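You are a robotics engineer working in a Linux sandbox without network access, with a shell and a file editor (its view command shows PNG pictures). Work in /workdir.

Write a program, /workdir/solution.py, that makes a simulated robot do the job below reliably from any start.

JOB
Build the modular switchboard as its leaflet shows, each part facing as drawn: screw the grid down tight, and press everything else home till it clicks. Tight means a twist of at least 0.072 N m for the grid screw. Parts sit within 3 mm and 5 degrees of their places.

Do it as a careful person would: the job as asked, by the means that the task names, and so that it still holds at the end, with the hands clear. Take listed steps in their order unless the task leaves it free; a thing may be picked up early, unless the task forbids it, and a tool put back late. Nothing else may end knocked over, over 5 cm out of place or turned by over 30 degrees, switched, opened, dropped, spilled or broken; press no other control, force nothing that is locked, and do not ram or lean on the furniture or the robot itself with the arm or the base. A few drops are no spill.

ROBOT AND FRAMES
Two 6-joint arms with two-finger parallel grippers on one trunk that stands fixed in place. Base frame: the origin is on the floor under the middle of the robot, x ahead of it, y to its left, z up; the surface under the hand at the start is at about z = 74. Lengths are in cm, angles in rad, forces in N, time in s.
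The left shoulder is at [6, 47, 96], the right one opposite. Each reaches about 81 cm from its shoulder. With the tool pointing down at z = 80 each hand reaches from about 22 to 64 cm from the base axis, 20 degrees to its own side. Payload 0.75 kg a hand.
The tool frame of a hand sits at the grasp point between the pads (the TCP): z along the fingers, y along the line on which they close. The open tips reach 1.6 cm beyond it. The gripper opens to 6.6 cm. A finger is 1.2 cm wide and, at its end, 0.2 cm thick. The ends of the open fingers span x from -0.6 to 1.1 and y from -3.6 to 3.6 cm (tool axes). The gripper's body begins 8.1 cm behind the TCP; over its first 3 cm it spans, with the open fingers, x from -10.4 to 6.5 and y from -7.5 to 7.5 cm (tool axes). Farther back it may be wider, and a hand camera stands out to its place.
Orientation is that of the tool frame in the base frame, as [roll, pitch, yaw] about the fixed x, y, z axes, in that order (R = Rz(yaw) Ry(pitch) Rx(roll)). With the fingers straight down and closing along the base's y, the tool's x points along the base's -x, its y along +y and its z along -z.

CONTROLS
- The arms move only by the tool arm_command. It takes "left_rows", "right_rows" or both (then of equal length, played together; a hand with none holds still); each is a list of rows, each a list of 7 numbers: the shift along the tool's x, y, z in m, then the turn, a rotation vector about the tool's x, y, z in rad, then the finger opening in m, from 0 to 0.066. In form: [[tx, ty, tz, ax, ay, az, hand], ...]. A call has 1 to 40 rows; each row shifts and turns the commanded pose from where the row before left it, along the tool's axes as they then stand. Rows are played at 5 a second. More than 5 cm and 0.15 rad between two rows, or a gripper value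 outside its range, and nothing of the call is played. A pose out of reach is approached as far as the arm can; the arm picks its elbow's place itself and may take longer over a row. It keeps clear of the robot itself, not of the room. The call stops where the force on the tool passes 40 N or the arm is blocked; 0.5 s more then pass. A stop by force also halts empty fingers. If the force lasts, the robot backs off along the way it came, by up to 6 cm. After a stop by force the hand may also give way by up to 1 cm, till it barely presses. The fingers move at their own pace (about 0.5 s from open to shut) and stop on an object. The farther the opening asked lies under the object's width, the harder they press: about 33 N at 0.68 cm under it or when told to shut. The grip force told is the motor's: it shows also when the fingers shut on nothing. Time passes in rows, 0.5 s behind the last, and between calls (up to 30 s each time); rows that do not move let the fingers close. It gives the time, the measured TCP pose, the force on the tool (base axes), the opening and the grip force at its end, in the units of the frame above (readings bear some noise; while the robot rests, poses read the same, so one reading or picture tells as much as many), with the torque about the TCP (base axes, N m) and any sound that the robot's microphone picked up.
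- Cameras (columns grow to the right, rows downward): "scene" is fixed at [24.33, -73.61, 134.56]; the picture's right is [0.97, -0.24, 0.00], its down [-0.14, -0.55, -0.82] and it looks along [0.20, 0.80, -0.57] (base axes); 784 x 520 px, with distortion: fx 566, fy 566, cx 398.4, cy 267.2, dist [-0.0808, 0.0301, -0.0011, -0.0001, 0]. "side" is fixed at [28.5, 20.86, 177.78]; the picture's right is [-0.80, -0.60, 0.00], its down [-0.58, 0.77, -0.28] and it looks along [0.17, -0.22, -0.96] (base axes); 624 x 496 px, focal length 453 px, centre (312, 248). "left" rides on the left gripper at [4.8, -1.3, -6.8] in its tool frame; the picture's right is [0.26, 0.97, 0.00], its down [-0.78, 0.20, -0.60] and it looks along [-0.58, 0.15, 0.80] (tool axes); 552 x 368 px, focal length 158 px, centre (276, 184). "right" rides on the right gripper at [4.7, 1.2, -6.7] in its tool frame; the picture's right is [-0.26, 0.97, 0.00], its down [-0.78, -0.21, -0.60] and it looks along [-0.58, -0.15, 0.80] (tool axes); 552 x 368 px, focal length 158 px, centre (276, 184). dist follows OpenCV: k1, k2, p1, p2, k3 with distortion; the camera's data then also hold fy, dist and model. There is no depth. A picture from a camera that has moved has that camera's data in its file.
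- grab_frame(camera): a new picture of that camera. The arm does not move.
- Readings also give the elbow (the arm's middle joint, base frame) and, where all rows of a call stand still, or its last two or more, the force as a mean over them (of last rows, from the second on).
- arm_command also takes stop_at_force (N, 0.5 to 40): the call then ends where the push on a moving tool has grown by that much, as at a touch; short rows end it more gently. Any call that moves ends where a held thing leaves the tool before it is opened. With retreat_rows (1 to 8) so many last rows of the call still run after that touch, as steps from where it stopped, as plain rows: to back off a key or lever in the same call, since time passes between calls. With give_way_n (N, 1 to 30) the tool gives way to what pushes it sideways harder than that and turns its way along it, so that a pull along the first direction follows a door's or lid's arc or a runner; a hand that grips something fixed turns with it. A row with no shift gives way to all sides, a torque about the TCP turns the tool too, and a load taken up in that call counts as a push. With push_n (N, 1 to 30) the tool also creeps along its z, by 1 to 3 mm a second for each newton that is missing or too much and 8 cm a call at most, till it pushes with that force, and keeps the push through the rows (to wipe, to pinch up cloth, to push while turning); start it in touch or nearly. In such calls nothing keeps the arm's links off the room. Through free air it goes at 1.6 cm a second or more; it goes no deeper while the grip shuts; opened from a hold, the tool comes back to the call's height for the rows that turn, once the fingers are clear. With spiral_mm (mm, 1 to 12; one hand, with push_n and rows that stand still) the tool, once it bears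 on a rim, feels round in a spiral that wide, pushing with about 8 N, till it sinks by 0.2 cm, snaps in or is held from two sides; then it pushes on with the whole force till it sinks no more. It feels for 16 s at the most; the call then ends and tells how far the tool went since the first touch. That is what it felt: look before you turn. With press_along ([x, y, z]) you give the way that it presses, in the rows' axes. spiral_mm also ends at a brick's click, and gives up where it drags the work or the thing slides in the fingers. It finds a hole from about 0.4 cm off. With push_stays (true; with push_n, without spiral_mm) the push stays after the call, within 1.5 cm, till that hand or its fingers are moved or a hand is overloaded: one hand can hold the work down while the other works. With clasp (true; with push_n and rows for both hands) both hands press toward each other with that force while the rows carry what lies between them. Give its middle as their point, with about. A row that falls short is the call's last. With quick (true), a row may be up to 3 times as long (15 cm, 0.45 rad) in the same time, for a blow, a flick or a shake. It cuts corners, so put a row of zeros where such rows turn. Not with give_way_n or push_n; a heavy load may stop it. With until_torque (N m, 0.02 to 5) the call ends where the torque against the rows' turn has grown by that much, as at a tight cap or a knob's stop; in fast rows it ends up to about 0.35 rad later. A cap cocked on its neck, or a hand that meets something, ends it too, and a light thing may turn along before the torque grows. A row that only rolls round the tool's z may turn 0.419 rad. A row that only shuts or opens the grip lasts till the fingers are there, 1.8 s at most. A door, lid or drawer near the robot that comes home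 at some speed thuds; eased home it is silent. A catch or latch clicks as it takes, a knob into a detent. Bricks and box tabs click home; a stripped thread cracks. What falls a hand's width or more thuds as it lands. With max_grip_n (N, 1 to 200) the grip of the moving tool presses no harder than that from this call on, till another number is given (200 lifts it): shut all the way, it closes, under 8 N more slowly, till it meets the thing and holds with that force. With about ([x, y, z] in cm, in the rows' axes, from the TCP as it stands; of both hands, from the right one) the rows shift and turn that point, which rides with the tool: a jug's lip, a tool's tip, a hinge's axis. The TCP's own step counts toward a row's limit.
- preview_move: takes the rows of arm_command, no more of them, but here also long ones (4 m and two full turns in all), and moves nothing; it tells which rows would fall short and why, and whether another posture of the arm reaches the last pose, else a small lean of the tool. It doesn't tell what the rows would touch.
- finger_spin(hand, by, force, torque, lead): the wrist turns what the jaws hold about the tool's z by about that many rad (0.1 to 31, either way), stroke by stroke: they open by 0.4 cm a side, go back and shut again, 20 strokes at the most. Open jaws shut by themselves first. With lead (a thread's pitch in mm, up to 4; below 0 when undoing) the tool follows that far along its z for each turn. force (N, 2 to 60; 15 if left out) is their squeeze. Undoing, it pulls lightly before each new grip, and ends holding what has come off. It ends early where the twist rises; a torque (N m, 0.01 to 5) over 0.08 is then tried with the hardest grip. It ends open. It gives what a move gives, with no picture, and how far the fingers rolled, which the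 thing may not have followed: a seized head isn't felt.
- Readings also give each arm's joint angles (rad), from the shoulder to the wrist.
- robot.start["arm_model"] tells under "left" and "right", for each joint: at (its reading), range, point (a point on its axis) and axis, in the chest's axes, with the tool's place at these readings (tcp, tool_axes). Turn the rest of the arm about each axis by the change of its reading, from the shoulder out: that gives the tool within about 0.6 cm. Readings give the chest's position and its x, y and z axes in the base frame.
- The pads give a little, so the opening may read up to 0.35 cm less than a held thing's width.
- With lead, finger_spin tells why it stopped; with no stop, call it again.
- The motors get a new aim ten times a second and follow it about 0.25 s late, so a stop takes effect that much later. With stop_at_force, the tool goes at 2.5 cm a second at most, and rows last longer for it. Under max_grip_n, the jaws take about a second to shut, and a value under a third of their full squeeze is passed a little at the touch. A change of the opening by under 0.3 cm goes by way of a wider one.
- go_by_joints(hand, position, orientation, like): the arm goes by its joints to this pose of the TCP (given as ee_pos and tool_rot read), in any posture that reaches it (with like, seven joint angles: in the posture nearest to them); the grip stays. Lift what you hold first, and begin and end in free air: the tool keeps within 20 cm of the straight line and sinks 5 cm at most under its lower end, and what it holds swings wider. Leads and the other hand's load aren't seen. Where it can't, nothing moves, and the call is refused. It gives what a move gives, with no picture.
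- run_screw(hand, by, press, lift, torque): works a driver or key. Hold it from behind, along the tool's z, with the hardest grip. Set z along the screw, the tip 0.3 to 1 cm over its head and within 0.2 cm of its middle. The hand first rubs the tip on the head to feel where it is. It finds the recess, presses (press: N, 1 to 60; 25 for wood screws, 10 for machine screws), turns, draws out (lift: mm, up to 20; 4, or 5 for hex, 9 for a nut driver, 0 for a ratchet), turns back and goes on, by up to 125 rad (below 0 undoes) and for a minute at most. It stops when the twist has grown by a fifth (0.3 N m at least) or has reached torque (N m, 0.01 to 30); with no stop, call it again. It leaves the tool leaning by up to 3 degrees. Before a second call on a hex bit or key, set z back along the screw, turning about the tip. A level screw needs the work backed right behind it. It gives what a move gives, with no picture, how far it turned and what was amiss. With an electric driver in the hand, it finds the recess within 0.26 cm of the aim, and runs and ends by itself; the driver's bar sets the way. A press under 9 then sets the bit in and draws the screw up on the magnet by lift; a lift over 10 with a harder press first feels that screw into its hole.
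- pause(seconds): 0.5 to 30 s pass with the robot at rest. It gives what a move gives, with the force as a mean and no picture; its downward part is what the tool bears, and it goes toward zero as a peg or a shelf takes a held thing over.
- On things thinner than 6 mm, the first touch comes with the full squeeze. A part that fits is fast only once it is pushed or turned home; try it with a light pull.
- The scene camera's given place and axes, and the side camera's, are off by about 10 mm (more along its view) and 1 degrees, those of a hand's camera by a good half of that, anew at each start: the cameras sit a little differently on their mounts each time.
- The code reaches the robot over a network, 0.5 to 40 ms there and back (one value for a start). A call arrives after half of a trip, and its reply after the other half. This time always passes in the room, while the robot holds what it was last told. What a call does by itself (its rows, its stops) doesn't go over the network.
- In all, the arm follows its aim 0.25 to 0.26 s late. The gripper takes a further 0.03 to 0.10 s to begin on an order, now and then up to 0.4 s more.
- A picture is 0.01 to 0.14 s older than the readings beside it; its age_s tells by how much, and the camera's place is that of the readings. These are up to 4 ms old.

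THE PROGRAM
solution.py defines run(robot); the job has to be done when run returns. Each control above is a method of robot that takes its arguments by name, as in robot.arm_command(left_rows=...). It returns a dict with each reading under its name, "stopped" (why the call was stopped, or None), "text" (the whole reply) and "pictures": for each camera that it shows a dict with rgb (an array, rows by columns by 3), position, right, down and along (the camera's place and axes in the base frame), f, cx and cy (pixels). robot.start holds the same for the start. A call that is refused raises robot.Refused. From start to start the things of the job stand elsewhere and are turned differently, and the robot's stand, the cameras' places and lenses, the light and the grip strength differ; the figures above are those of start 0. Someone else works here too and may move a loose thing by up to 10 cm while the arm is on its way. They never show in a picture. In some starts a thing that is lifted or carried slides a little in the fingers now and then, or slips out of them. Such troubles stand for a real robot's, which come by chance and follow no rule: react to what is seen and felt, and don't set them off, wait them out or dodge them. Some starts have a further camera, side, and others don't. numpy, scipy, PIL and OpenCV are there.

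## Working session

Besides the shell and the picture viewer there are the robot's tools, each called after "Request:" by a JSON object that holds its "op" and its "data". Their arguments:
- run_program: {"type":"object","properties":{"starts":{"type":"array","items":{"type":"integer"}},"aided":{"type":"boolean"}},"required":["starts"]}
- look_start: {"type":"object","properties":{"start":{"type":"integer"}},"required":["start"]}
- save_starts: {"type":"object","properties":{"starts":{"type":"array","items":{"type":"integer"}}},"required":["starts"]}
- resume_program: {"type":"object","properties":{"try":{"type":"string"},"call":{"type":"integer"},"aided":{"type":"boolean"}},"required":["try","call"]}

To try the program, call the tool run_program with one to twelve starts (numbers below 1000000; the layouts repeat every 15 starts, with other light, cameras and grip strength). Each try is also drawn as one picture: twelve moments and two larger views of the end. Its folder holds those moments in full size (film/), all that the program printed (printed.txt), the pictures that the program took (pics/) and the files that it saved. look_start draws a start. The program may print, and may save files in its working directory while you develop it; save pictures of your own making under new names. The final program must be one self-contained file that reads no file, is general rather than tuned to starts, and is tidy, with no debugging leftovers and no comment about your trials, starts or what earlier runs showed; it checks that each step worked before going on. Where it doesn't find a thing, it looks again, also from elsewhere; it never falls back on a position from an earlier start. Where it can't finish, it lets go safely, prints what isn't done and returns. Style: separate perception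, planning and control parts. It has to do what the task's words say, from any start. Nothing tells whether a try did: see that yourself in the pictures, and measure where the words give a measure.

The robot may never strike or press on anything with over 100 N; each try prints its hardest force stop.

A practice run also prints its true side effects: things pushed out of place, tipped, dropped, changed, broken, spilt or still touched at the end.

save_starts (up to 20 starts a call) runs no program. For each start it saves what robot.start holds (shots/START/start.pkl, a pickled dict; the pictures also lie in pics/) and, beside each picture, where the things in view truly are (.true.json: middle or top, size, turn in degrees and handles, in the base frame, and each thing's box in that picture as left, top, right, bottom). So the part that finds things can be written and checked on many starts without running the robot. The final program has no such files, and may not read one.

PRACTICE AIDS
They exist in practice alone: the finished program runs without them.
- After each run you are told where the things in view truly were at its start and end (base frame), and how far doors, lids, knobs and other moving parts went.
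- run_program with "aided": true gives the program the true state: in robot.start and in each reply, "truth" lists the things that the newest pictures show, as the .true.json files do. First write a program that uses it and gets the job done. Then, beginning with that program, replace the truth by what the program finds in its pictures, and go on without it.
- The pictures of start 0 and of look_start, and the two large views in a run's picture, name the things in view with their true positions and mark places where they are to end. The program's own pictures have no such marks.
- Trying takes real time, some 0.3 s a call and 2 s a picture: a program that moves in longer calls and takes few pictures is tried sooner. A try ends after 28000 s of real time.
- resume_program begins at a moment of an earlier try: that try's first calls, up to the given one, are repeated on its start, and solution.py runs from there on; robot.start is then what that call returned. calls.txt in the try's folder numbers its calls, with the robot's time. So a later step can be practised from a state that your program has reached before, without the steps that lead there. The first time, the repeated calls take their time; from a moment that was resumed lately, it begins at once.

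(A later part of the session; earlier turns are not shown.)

```bash
cd /workdir && cat src/f_job.py | head -520
```

```text
TIGHT = 2 * 0.072  # in N m: twice the twist that the job asks for, as the arm's own friction blurs the reading
THREAD = 43  # how far a screw may have to turn till its head bears on the grid
SLACK = 0.9  # how far a screw is turned back so that the grid can still be shifted under it
PECKS = ring(0, 0)[:2] + ring(0.1, 0, (0, 120, 240, 60, 180, 300)) + ring(0.2, 0, range(0, 360, 45))  # where to feel for a hole
HARDEST = 28  # in N: no part is pressed any harder
EMPTY = 0.15  # fingers that shut farther than this hold nothing
SCREW_OPENING = 1.4  # any wider, and a finger would meet the box's wall
WIDE_PINCH = 2.6  # the opening over the wall, which takes in a screw that leans


class Workplace:
    """Knows the things on the bench, and moves the hand cameras to find them."""

    LOW_AREAS = [((MAT_X[0], MAT_Y[0]), (MAT_X[1], MAT_Y[1]), 0), ((TABLE_FRONT, -42), (MAT_X[0], 42), TABLE_Z),
                 ((15, -33), (16.5, -28), HOLDER_FLOOR)]
    RACK_AREAS = [((MAT_X[0], 14), (MAT_X[1], MAT_Y[1]), RACK_TOP)]

    def __init__(self, robot):
        self.sounds = collections.Counter()
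        self.dice = np.random.default_rng(0)  # makes a second try differ from the first
        self.arms = [Arm(robot, side, self.heed) for side in ("left", "right")]
        self.arm = None  # the one that is over the bench
        self.box, self.bench, self.fittings = Thing(BOX), Thing(BENCH), Thing(FITTINGS)
        self.seats = leaflet()
        self.loose, self.built = [], []
        self.bearing = shift()  # the work frame as the arm had to take it when it last had a free view of the box
        self.keep_out = []  # the room that the other arm takes up while both are over the bench
        self.snags = []  # the room under fingertips that were held up on their way down to a part
        self.driver_home = None
        self.lost = []  # parts that are gone, in the poses in which they were last known to be

    def heed(self, reply):
        """Takes in the sounds, and the readings of both arms, as the idle one creeps."""
        self.sounds.update((reply.get("heard") or "").replace(",", " ").split())
        for arm in self.arms:
            arm.read(reply)
        if reply.get("heard") or reply.get("stopped") or 'out of reach' in reply['text']: report(self.arm or arm, '  !')  #dbg

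    def missing(self):
        kinds = [seat.kind for seat in self.seats if seat.part is None] + [DRIVER]
        for part in self.loose:
            kinds.remove(part.kind)
        return kinds

    def parts(self, without=None):
        return [part for part in (*self.loose, *self.built) if part is not without]

    def things(self, without=None):
        stand = Thing(STAND, (self.arm or self.arms[0]).calibration.base)
        return [self.box, self.bench, self.fittings, Thing(ROOM), stand, *self.keep_out, *self.snags, *self.parts(without)]

    def scenery(self, without=None):
        """The things that show in a picture of the bench."""
        return [self.box, self.bench, self.fittings, *self.parts(without)]

    def travel(self, goal, avoid=()):
        self.arm.travel(goal, [*self.things(), Thing(CLUTTER), *avoid])

    def use(self, arm):
        """Makes this arm the working one; the other goes out of its way."""
        if self.arm not in (None, arm):
            self.travel(self.arm.rest)
        self.arm = arm
        return arm

    def look(self, learn=False):
        """A picture whose camera is placed by the box and the bench, as far as it shows them."""
        picture, calibration = self.arm.picture(), self.arm.calibration
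        fit = hunt_camera(picture, calibration.doubt(picture.joints), [self.box, self.bench], self.parts())
        say('look', self.arm.side, fit.score, fit.found, fit.sought, dd(difference(fit.pose, picture.camera)))  #dbg
        if fit.found > 40 and fit.share > 0.6:
            picture.camera = fit.pose
            if learn and fit.share > 0.75:
                calibration.learn_view(picture.joints, fit.pose, fit.information)
        return picture

    def calibrate(self, arm):
        """Learns how the camera sits on the hand, where the box stands, and how the joints' readings err."""
        calibration = self.use(arm).calibration = Calibration(arm.linkage, arm.calibration.given_mount)
        outward = np.sign(arm.linkage.shoulder[1])
        for y, pitch in ((38, 0.9), (30, 1.0), (44, 0.8)):
            arm.go(calibration.base @ shift(35, outward * y, 112) @ turn(-pitch * Y) @ FINGERS_DOWN)
            pictures = []
            for opening in (0.8, 3.5, WIDEST):
                arm.grip(opening, 4)
                pictures.append(arm.picture())
            fit = find_mount(pictures)
            say('mount', fit.found, fit.sought, dd(difference(fit.pose, calibration.given_mount)))  #dbg
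            if fit.share > 0.8:
                break
        else:
            raise Failure("the camera does not show its fingers")
        calibration.learn_mount(fit.pose, fit.information)
        for x, y in [(38, 6), (35, -4), (40, 16), (33, 6)] + self.dice.uniform(-1.5, 1.5, (4, 2)):
            arm.go(within_reach(arm, calibration.base @ shift(x, y, 99) @ turn(-outward * 0.3 * X) @ FINGERS_DOWN))
            picture = arm.picture()
            fit = find_box(picture)
            say('box', fit.found, fit.sought)  #dbg
            if fit.found > 120 and fit.share > 0.8:
                break
        else:
            raise Failure("the wall box is not to be seen")
        calibration.learn_view(picture.joints, fit.pose, fit.information)
        pictures = [picture]
        for x, y, distance, step in ((0, 0, 24, 0.7), (0, 0, 22, 0.9), (0, 0, 20, 1.2), (0, 0, 18, 1.5), (0, 0, 17, 2),
                                     (-4, 10, 20, 2), (0, 0, 16, 2), (-5, 18, 20, 2), (0, 0, 16, 2), (0, 0, 16, 2)):
            tools = viewpoints(arm, [x, outward * y, BOX_TOP], distance, [*self.things(), Thing(CLUTTER)])[::3]
            joints = calibration.joints(tools)
            near = length(joints - arm.q) < step
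            if near.any():
                self.travel(tools[near][np.argmax([np.linalg.det(calibration.doubt(q)) for q in joints[near]])])
                pictures.append(self.look(learn=True))
        if calibration.revise(pictures, [self.box, self.bench]) < 0.83:
            raise Failure("the views of the wall box do not agree")
        return pictures[4:]

    def view(self, target, distance, learn=False, sides=(), across=None, avoid=()):
        """Takes a picture of the target, if either arm can: from above, or slanted by one of the given sides.

        Where a line across is given, the picture's long side follows it.
        """
        for farther, arm in itertools.product((0, 1.5, 3, 5), sorted(self.arms, key=lambda arm: arm is not self.arm)):
            tools = viewpoints(arm, target, distance + farther, [*self.things(), Thing(CLUTTER), *avoid])
            if len(tools):
                cameras = tools @ arm.calibration.mount
                slants = unit(cameras[:, :3, 3] - target) * [1, 1, 0]
                askew = 2 * np.min([length(slants - side) for side in sides], 0) if sides else length(tools[:, :2, 2])
                if across is not None:
                    askew += 2 * length(np.cross(cameras[:, :3, 0], across))
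                self.use(arm)
                self.travel(tools[np.argmin(length(arm.calibration.joints(tools) - arm.q) + 4 * askew)], avoid)
                return [self.look(learn)]
        return []

    def survey(self):
        """Calibrates both arms and finds the parts."""
        for arm in self.arms:
            arm.go(shift(z=4) @ arm.tool)
            arm.go(arm.rest)
        pictures = []
        for arm, ys in zip(self.arms, ((8, 21, 33), (-3, -15, -25, -35))):
            pictures += self.calibrate(arm)
            for row, y in enumerate(ys):
                for x in ((-10, 2, 14) if y < -10 else (-8, 12))[::(-1) ** row]:
                    pictures += self.view([x, y, 2], 19, learn=True)
        mark, driver = recognise(pictures, Part(DRIVER, DRIVER_RESTING), [self.box])
        if mark > LIKELY + 0.1 and DRIVER in self.missing():
            self.adopt(driver)
        self.discover(pictures)
        for x, y in ((13, -10), (12, -34), (2, -19), (-9, -13), (-9, -31), (3, -37), (14, -21), (-12, -2), (11, 27), (-4, 27)):
            if any(kind.plate == (y > 0) for kind in self.missing()):
                pictures += self.view([x, y, 2], 22 if y > 0 else 15)
                self.discover(pictures, np.array([x, y]))

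    def spot(self, pictures, kinds, around):
        """The parts of these kinds that the pictures show on level ground, anywhere or within 14 cm of a point."""
        found = []
        for big in (True, False):
            areas = self.LOW_AREAS[:1] + self.RACK_AREAS if big else self.LOW_AREAS
            if around is not None:
                areas = [(np.maximum(low, around[:2] - 14), np.minimum(high, around[:2] + 14), z) for low, high, z in areas]
            areas = [area for area in areas if np.less(area[0], area[1]).all()]
            wanted = [kind for kind in kinds if (kind.shape.radius > 8) == big]
            found += find_parts(pictures, wanted, areas, self.scenery() + found)
        return found

    def adopt(self, part):
        say('found', part.kind.name, pp(part.pose), getattr(part, 'mark', ''), part.evidence)  #dbg
        self.loose.append(part)
        if part.kind is DRIVER and self.driver_home is None:
            self.driver_home = part.pose

    def discover(self, pictures, around=None):
        """Adds the missing parts that stand plainly on the bench."""
        for part in self.spot(pictures, self.missing(), around):
            self.adopt(part)

    def identify(self, lead):
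        """Looks closely, from three sides, where a part seems to be. Gives it as it lies there, or None."""
        distance, things = 12.5 + 0.4 * length(lead.shape.high - lead.shape.low), self.scenery()
        sides = ring(0.55, 0, self.dice.uniform(0, 120) + np.array([0, 120, 240]))
        pictures = sum((self.view(lead.middle, distance, sides=[side], avoid=[lead]) for side in sides), [])
        marked = [recognise(pictures, lead, things), match_screw(pictures, lead.middle, things) if lead.kind is SCREW
                  else find_fallen(pictures, lead.kind, lead.middle, 2.5, things)]
        say('identify', lead.kind.name, pp(lead.pose), [(round(m, 2), p and pp(p.pose)) for m, p in marked])  #dbg
        keep('id', lead, pictures, self)  #dbg
        mark, part = max(marked, key=lambda entry: entry[0] + 0.05 * (entry is marked[0]))
        if mark < SURE + (0.08 if lead.kind is SCREW else -0.05):
            return None
        rivals = {seat.kind for seat in self.seats if np.allclose(seat.kind.shape.high[:2], part.shape.high[:2])}
        return part if all(examine(pictures, kind, part.pose, things)[0] < mark + 0.06 for kind in rivals - {part.kind}) else None

    def leads(self, pictures, part, around):
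        """Poses near a point in which the pictures may show the lost part."""
        things = self.scenery()
        yield from self.spot(pictures, [part.kind], around)
        marked = [recognise(pictures, part, things)] if length(part.middle - around) < 10 else []
        if part.kind is SCREW:
            marked += [(mark - 0.3, screw) for mark, screw in find_screws(pictures, around, 10, things)[:2]]
        else:
            marked.append(find_fallen(pictures, part.kind, around, 10, things))
        yield from (seen for mark, seen in marked if mark > LIKELY)

    def search(self, part, views=None):
        """Looks over the bench for a lost part, outwards from where it was. Tells whether it is found."""
        pictures, mirages, big = [], [np.full(3, np.inf)], part.shape.radius > 8
        heap = Thing(CLUTTER, shift(z=6)) if big else Thing(Shape(solids=block(BOX_X, BOX_Y, 0, BOX_TOP + 2.5)))
        for (target, distance), side in zip(search_pattern(part.middle)[:views], itertools.cycle(ring(0.5, 0, (0, 120, 240)))):
            if part.kind not in self.missing():
                break
            self.arm.opening = WIDEST
            for picture in self.view(target, distance + 9 * big, sides=[side], avoid=[heap]):
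                self.review(picture)
                pictures.append(picture)
            nearest = sorted(pictures, key=lambda picture: length(picture.eye - target))[:5]
            for lead in self.leads(nearest, part, target) if len(pictures) > 2 else ():
                if length(mirages[-12:] - lead.middle).min() > 0.7:
                    mirages.append(lead.middle)
                    if found := self.identify(lead):
                        self.adopt(found)
                        return True
        return False

    def lose(self, part):
        say('lost', part.kind.name, pp(part.pose))  #dbg
        self.loose.remove(part)
        self.lost.append(part)

    def supply(self, kind):
        """The loose parts of this kind. Whatever has gone astray is searched for first, as it may be in the way."""
        for _ in range(4):
            if self.lost:
                self.search(self.lost.pop(0), views=8)
        self.lost.clear()
        if not any(part.kind is kind for part in self.loose) and not self.search(Part(kind, self.arm.tool)):
            raise Failure(f"the {kind.name} is nowhere to be seen")
        return [part for part in self.loose if part.kind is kind]

    def review(self, picture):
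        """Forgets the loose parts that the picture would show plainly if they were still in their places."""
        for part in list(self.loose):
            tops = apply(part.pose, part.shape.corners())
            tops, others = tops[np.argsort(tops[:, 2])[4:]], [self.box, self.fittings, *self.parts(part)]
            plain = picture.shows(tops) & (length(tops - picture.eye) < 20) & ~picture.blocked(tops, others)
            if plain.all() and part.kind is not SCREW and recognise([picture], part, others)[0] < LIKELY:
                self.lose(part)

    def confirm(self, part, picture):
        """Updates a loose part from a close picture."""
        snap('confirm', self, part)  #dbg
        mark, seen = recognise([picture], part, [self.box, *self.parts(part)])
        say('confirm', part.kind.name, mark, *([dd(difference(seen.pose, part.pose)), seen.evidence] if seen else []))  #dbg
        if mark < LIKELY - 0.14 * (part.kind is SCREW):  # glare may blot out half of a screw's head
            self.lose(part)
            raise Failure(f"the {part.kind.name} is not where it was")
        if part.kind in FACING_SIGNS:
            seen.evidence += part.evidence * np.sign(seen.pose[:3, 0] @ part.pose[:3, 0])
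            seen.pose = seen.pose @ turn(np.pi * (seen.evidence < 0) * Z)
        part.pose, part.evidence = seen.pose, abs(seen.evidence)

    def inspect(self, part):
        """Looks at a rocker switch from its sides, which tells best which way it faces."""
        part.inspected, side = True, 0.75 * part.pose[:3, 1]
        for distance in (14, 12.5, 16):
            for picture in self.view(apply(part.pose, CAP_TOP * Z), distance, sides=(side, -side)):
                self.confirm(part, picture)
            if part.evidence > 8:
                return

    @property
    def grid(self):
        return next((part for part in self.built if part.kind is GRID), None)

    @property
    def grid_play(self):
        """How the grid is shifted and turned in the box."""
        return shift(*self.grid.pose[:2, 3]) @ turn(yaw_of(self.grid.pose) * Z) if self.grid else shift()

    def landmarks(self, without):
        parts = [part for part in self.built if part is not without]
        modules = [part for part in parts if part.kind in MODULES]
        if len(modules) == len(MODULES):
            parts = [part for part in parts if part not in modules] + [Thing(FULL_ROWS, self.grid_play)]
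        return [self.box, *parts]

    def sight_box(self, without=None):
        """A picture placed by the box and what is built into it, and the work frame as the arm has to take it."""
        picture, load = self.arm.picture(), self.arm.load
        expected, others = picture.camera, [part for part in self.parts() if part is without or part in self.loose]
        snap('box', self, without)  #dbg
        if load and load.kind is not SCREW:  # a screw cannot be told from the hole behind it
            self.check_hold(picture)
        about_box = lever(picture.eye - BOX_TOP * Z)
        doubt = self.arm.calibration.doubt(picture.joints) + about_box @ spread(0.15, 0.15, 0, 0, 0, 0.01) @ about_box.T
        veiled = load and load.kind.plate
        if veiled:
            picture.camera = inverse(self.bearing) @ expected
            doubt = about_box @ spread(0.12, 0.12, 0.04, 0.001, 0.001, 0.001) @ about_box.T
        fit = place_camera(picture, doubt, self.landmarks(without), others, load)
        self.fit = fit  #dbg
        picture.camera = fit.pose if fit.share > 0.5 else expected
        frame = expected @ inverse(picture.camera)
        self.bearing = self.bearing if veiled else frame
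        return picture, frame

    def grid_offset(self, pictures):
        """How these pictures show the grid to be shifted and turned against the box's rim."""
        slots, screws = Thing(Shape(SLOT_EDGES), shift(z=LEDGE_TOP)), self.parts(self.grid)
        for picture in pictures:
            picture.camera = inverse(self.grid_play) @ picture.camera
            about_box = lever(picture.eye - BOX_TOP * Z)
            doubt = about_box @ spread(0.1, 0.1, 0.1, 0.01, 0.01, 0.01) @ about_box.T
            picture.camera = locate_camera([(picture, [slots])], doubt, (4, 3, 2, 2), screws).pose
        rim = locate(pictures, Thing(RIM), spread(0.1, 0.1, 0.02, 1e-4, 1e-4, 0.01), (4, 3, 2, 2), screws)
        say('grid', dd(difference(inverse(rim.pose), shift())), rim.found, rim.sought, np.diag(rim.information)[:2] ** -0.5)  #dbg
        return difference(inverse(rim.pose), shift()) * [1, 1, 0, 0, 0, 1]

    def sight_grid(self):
        """Finds how the grid lies in the box from two pictures, one across it and one along it. Gives its offset."""
        pictures = [picture for line in (X, Y) for picture in self.view(BOX_TOP * Z, 13, across=line)]
        if not pictures:
            raise Failure("no camera gets over the box")
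        offset = self.grid_offset(pictures)
        self.grid.pose = nudged(shift(z=LEDGE_TOP), offset)
        return offset

    def check_hold(self, picture):
        """Updates how the working hand holds its load."""
        load = self.arm.load
        snap('hold', self)  #dbg
        fit, hold = locate_held(picture, load.shape, self.arm.holds)
        self.hold = fit, difference(fit.pose, load.pose)  #dbg
        if self.arm.width > EMPTY and fit.share > 0.45:
            load.pose, self.arm.holds = fit.pose, [hold]
        elif load.kind is not SCREW or abs(self.arm.width - 0.8) > 0.1:  # glare may blot out a screw that is well held
            say('hold', self.arm.width, fit.found, fit.sought)  #dbg
            raise Failure(f"the {load.kind.name} does not sit in the fingers")


class Builder(Workplace):
    """Takes the parts, puts them into their seats and makes them fast."""

    def place_of(self, seat):
        """The seat's pose; all that the grid bears follows its play."""
        return seat.pose if seat.kind in (GRID, SCREW) else self.grid_play @ seat.pose

    def sight_seat(self, seat):
        """The seat's pose as the working arm has to take it. A screw has to pass the grid's hole first."""
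        picture, frame = self.sight_box(seat.part)
        if seat.kind is not SCREW:
            return frame @ self.place_of(seat)
        self.grid.pose = locate([picture], self.grid, spread(0.1, 0.1, *[1e-3] * 3, 0.01), (3, 2), [self.box]).pose
        return frame @ self.grid_play @ seat.pose

    def lift(self, height):
        self.arm.go(within_reach(self.arm, shift(z=height) @ self.arm.tool), 0.25)

    def back_off(self):
        self.arm.go(within_reach(self.arm, backed_off(self.arm.tool, 2.5)), 0.25)

    def take(self, part, carry):
        """Comes down over the part, looking at it on the way, and closes the fingers on it."""
        arm, planned, goal = self.use(carry.arm), part.pose, part.pose @ carry.take
        arm.opening = min(carry.opening + FINGER_GAP, WIDEST)
        self.travel(within_reach(arm, backed_off(goal, max(2.4, 5 - apply(goal, PAD)[2]))))
        arm.opening = carry.opening
        for rise in (1.6, 0):
            picture = arm.picture()
            self.confirm(part, picture)
            self.review(picture)
            if part.kind.symmetry == ROUND:
                part.pose = part.pose @ turn(yaw_of(inverse(part.pose) @ planned) * Z)
            change = difference(part.pose, planned)
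            if self.lost or length(change[:3]) > 1 or length(change[3:]) > 0.3:
                raise Failure(f"the {part.kind.name} or a part beside it lies otherwise than it seemed")
            goal = within_reach(arm, backed_off(part.pose @ carry.take, rise)) if rise else part.pose @ carry.take
            arm.go(goal, 0.2)
            arm.insist(goal)
        say('at', dd(difference(arm.tool, goal)), arm.force)  #dbg
        if length(difference(arm.tool, goal)[:3]) > 0.4:
            tips = apply(arm.tool, FINGERTIP + np.outer([-1, 1], Y) * (arm.width / 2 + 0.2))
            self.snags += [Thing(SNAG, shift(*tip)) for tip in tips]
            self.lose(part)
            raise Failure(f"something keeps the hand from the {part.kind.name}")
        arm.grip(0, 5, max_grip_n=200)
        if not 0.88 * carry.width - 0.35 < arm.width < max(carry.opening - FINGER_GAP, carry.width) + 0.25:
            say('width', arm.width)  #dbg
            arm.grip(carry.opening)
            self.back_off()
            raise Failure(f"the fingers missed the {part.kind.name}")
        self.loose.remove(part)
        self.snags.clear()
        slip = apply(inverse(arm.tool) @ goal, PAD) - PAD
        arm.load, arm.purchase, part.pose = part, carry.held, shift(slip[0], 0, slip[2]) @ carry.held
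        self.lift(1.6)
        unturned = difference(inverse(carry.take), carry.held)
        arm.holds = [nudged(part.pose, share * unturned) for share in np.linspace(0, 1, int(length(unturned[3:]) / 0.12) + 1)]
        self.check_hold(arm.picture())
        say('held', self.hold[0].found, self.hold[0].sought, dd(self.hold[1]), 'w', arm.width)  #dbg

    def let_go(self, pose):
        """Opens the fingers round the load, which then has this pose, and draws them off upwards."""
        arm, part = self.arm, self.arm.load
        for gap in (1.1, 0.8, 0.6, 0.45):
            if clearance(hand_points(arm.width + gap, arm.calibration.mount), shift(z=0.3) @ arm.tool, self.things()) > 0.05:
                break
        arm.grip(arm.width + gap, 4)
        arm.load, part.pose = None, pose
        self.back_off()
        return part

    def set_down(self, place, fall=0.0):
        """Stands the load on the mat, or lets it fall the last little way."""
        arm = self.arm
        self.travel(within_reach(arm, shift(z=fall + 1) @ place @ inverse(arm.load.pose)))
        self.check_hold(arm.picture())
        for rise in (0.3, -0.1):
            goal = within_reach(arm, shift(z=fall + rise) @ place @ inverse(arm.load.pose), PAD)
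            arm.go(goal, 0.1)
            arm.settle(goal, learn=rise > 0)
        say('set down', dd(difference(arm.tool @ arm.load.pose, place)), arm.force)  #dbg
        self.loose.append(self.let_go(place))

    def align(self, seat, twist, rise, tolerance, tries):
        """Brings the load over its seat by sight, turned or shifted by the twist. Gives that pose as the arm has to take it."""
        arm, radius = self.arm, length(seat.kind.shape.high[:2])
        for left in reversed(range(tries)):
            target = self.sight_seat(seat) @ twist
            if seat.kind.symmetry == ROUND:
                arm.load.pose = arm.load.pose @ turn(yaw_of(inverse(arm.tool @ arm.load.pose) @ target) * Z)
            tool = shift(z=rise) @ target @ inverse(arm.load.pose)
            if np.isinf(strain(arm, tool)):
                tool = within_reach(arm, tool, arm.load.pose[:3, 3])
            goal = tool @ arm.load.pose
            room = clearance(hand_points(arm.width, arm.calibration.mount), shift(z=seat.release - rise) @ tool, self.things())
            leans = np.isinf(strain(arm, tool, 0.4)) or tilt_of(goal) * radius > 0.3 + rise - seat.entry
            if leans or room < -0.6 or arm.slide > 0.42:
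                say('turned', room, arm.slide, pp(tool @ FINGERS_DOWN), pp(goal))  #dbg
                raise Failure(f"the {seat.kind.name} has shifted in the fingers")

            def miss():
                step = difference(arm.tool @ arm.load.pose, goal)
                return max(abs(step[:2]).max() + 0.7 * radius * abs(step[5]), abs(step[2]) / 4, length(step[3:5]) * min(radius, 2))

            say('align', rise, miss(), dd(difference(arm.tool @ arm.load.pose, goal)), 'box', self.fit.found, self.fit.sought, pp(target), 'hold', self.hold[0].found, self.hold[0].sought, dd(self.hold[1]), arm.slide)  #dbg
            if miss() < tolerance:
                break
            for _ in range(4):
                arm.settle(tool)
                if miss() < 0.8 * tolerance:
                    break
        return target

    def lower(self, target, rise, pace):
        """Lowers the load to this height over the target. Gives the height that it has got to."""
        arm = self.arm
        arm.go(shift(z=rise) @ target @ inverse(arm.load.pose), pace)
        say('lower', rise, dd(difference(arm.tool @ arm.load.pose, target)), arm.force)  #dbg
        return self.height_over(target)

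    def height_over(self, target):
        return (self.arm.tool @ self.arm.load.pose)[2, 3] - target[2, 3]

    def sight_tip(self, tool):
        """Looks at the held screw against the mat, near this tool pose, and so finds which way it leans in the fingers."""
        arm, screw = self.arm, self.arm.load
        self.travel(plan_backdrop(arm, tool, self.things()))
        picture = arm.picture()
        self.check_hold(picture)
        tip = locate_tip(picture, Thing(screw.shape, picture.tool @ screw.pose))
        if tip is None: say('no tip', locate_tip.mark)  #dbg
        if tip is not None:
            tip, head = apply(inverse(picture.tool), tip), apply(screw.pose, SCREW.shape.high * Z) * [1, 0, 1]
            say('tip', locate_tip.mark, tip - screw.pose[:3, 3], tip - arm.purchase[:3, 3], arm.tool[:3, 3] - tool[:3, 3])  #dbg
            screw.pose = nudged(screw.pose, np.r_[tip - screw.pose[:3, 3], np.cross(screw.pose[:3, 2], unit(head - tip))])

    def dab(self, target, heights):
        """Aims the load at one height after the other till it lags behind. Gives the height that it has got to."""
        arm = self.arm
        for height in heights:
            arm.settle(shift(z=height) @ target @ inverse(arm.load.pose), learn=False)
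            say('dab', height, dd(difference(arm.tool @ arm.load.pose, target)))  #dbg
            if self.height_over(target) > height + 0.24:
                break
        return self.height_over(target)

    def gauge(self, seat, target):
        """Touches the grid beside its hole with the screw, which tells how far from the camera the tip is."""
        arm = self.arm
        self.dab(shift(0.8) @ target, seat.entry + np.r_[0.7, np.arange(0.3, -0.8, -0.15)])
        excess = self.height_over(self.sight_seat(seat)) - seat.entry
        ray = arm.load.pose[:3, 3] - arm.calibration.mount[:3, 3]
        arm.load.pose = shift(*-excess * ray / (arm.tool[2, :3] @ ray)) @ arm.load.pose
        say('gauge', excess)  #dbg
        arm.settle(shift(z=0.35) @ arm.tool, learn=False)

    def peck(self, target, rim, hover, spots):
        """Tries a screw's tip at spots round the target. Tells whether it has sunk into a hole with a rim this high."""
        arm = self.arm
        for spot in spots:
            above = shift(*spot + (rim + hover) * Z) @ target
            for _ in range(5):
                if length(difference(arm.tool @ arm.load.pose, above)[:3] * [1, 1, 0.3]) > 0.05:
                    arm.settle(above @ inverse(arm.load.pose))
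            say('above', spot[:2] + np.zeros(2), dd(difference(arm.tool @ arm.load.pose, above)))  #dbg
            if self.dab(shift(*spot) @ target, rim - np.array([0.05, 0.22, 0.36])) < rim - 0.18:
                return True
        return False

    def plant(self, seat, goal):
        """Feels a screw through the grid's hole and into the mouth of the box's thread."""
        arm, ledge = self.arm, LEDGE_TOP - SCREW_FOOT
        for spots in (PECKS[:5], PECKS[:8], PECKS, PECKS, PECKS):
            clear = within_reach(arm, shift(z=seat.entry + 2) @ goal @ inverse(arm.purchase))
            self.sight_tip(clear)
            self.travel(clear)
            self.gauge(seat, self.align(seat, shift(), seat.entry + 0.9, 0.15, 2))
            target = self.align(seat, shift(), seat.entry + 0.3, 0.1, 2)
            if self.peck(target, seat.entry, 0.2, spots) and self.peck(inverse(self.grid_play) @ target, ledge, 0.15, PECKS[:8]):
                return
```

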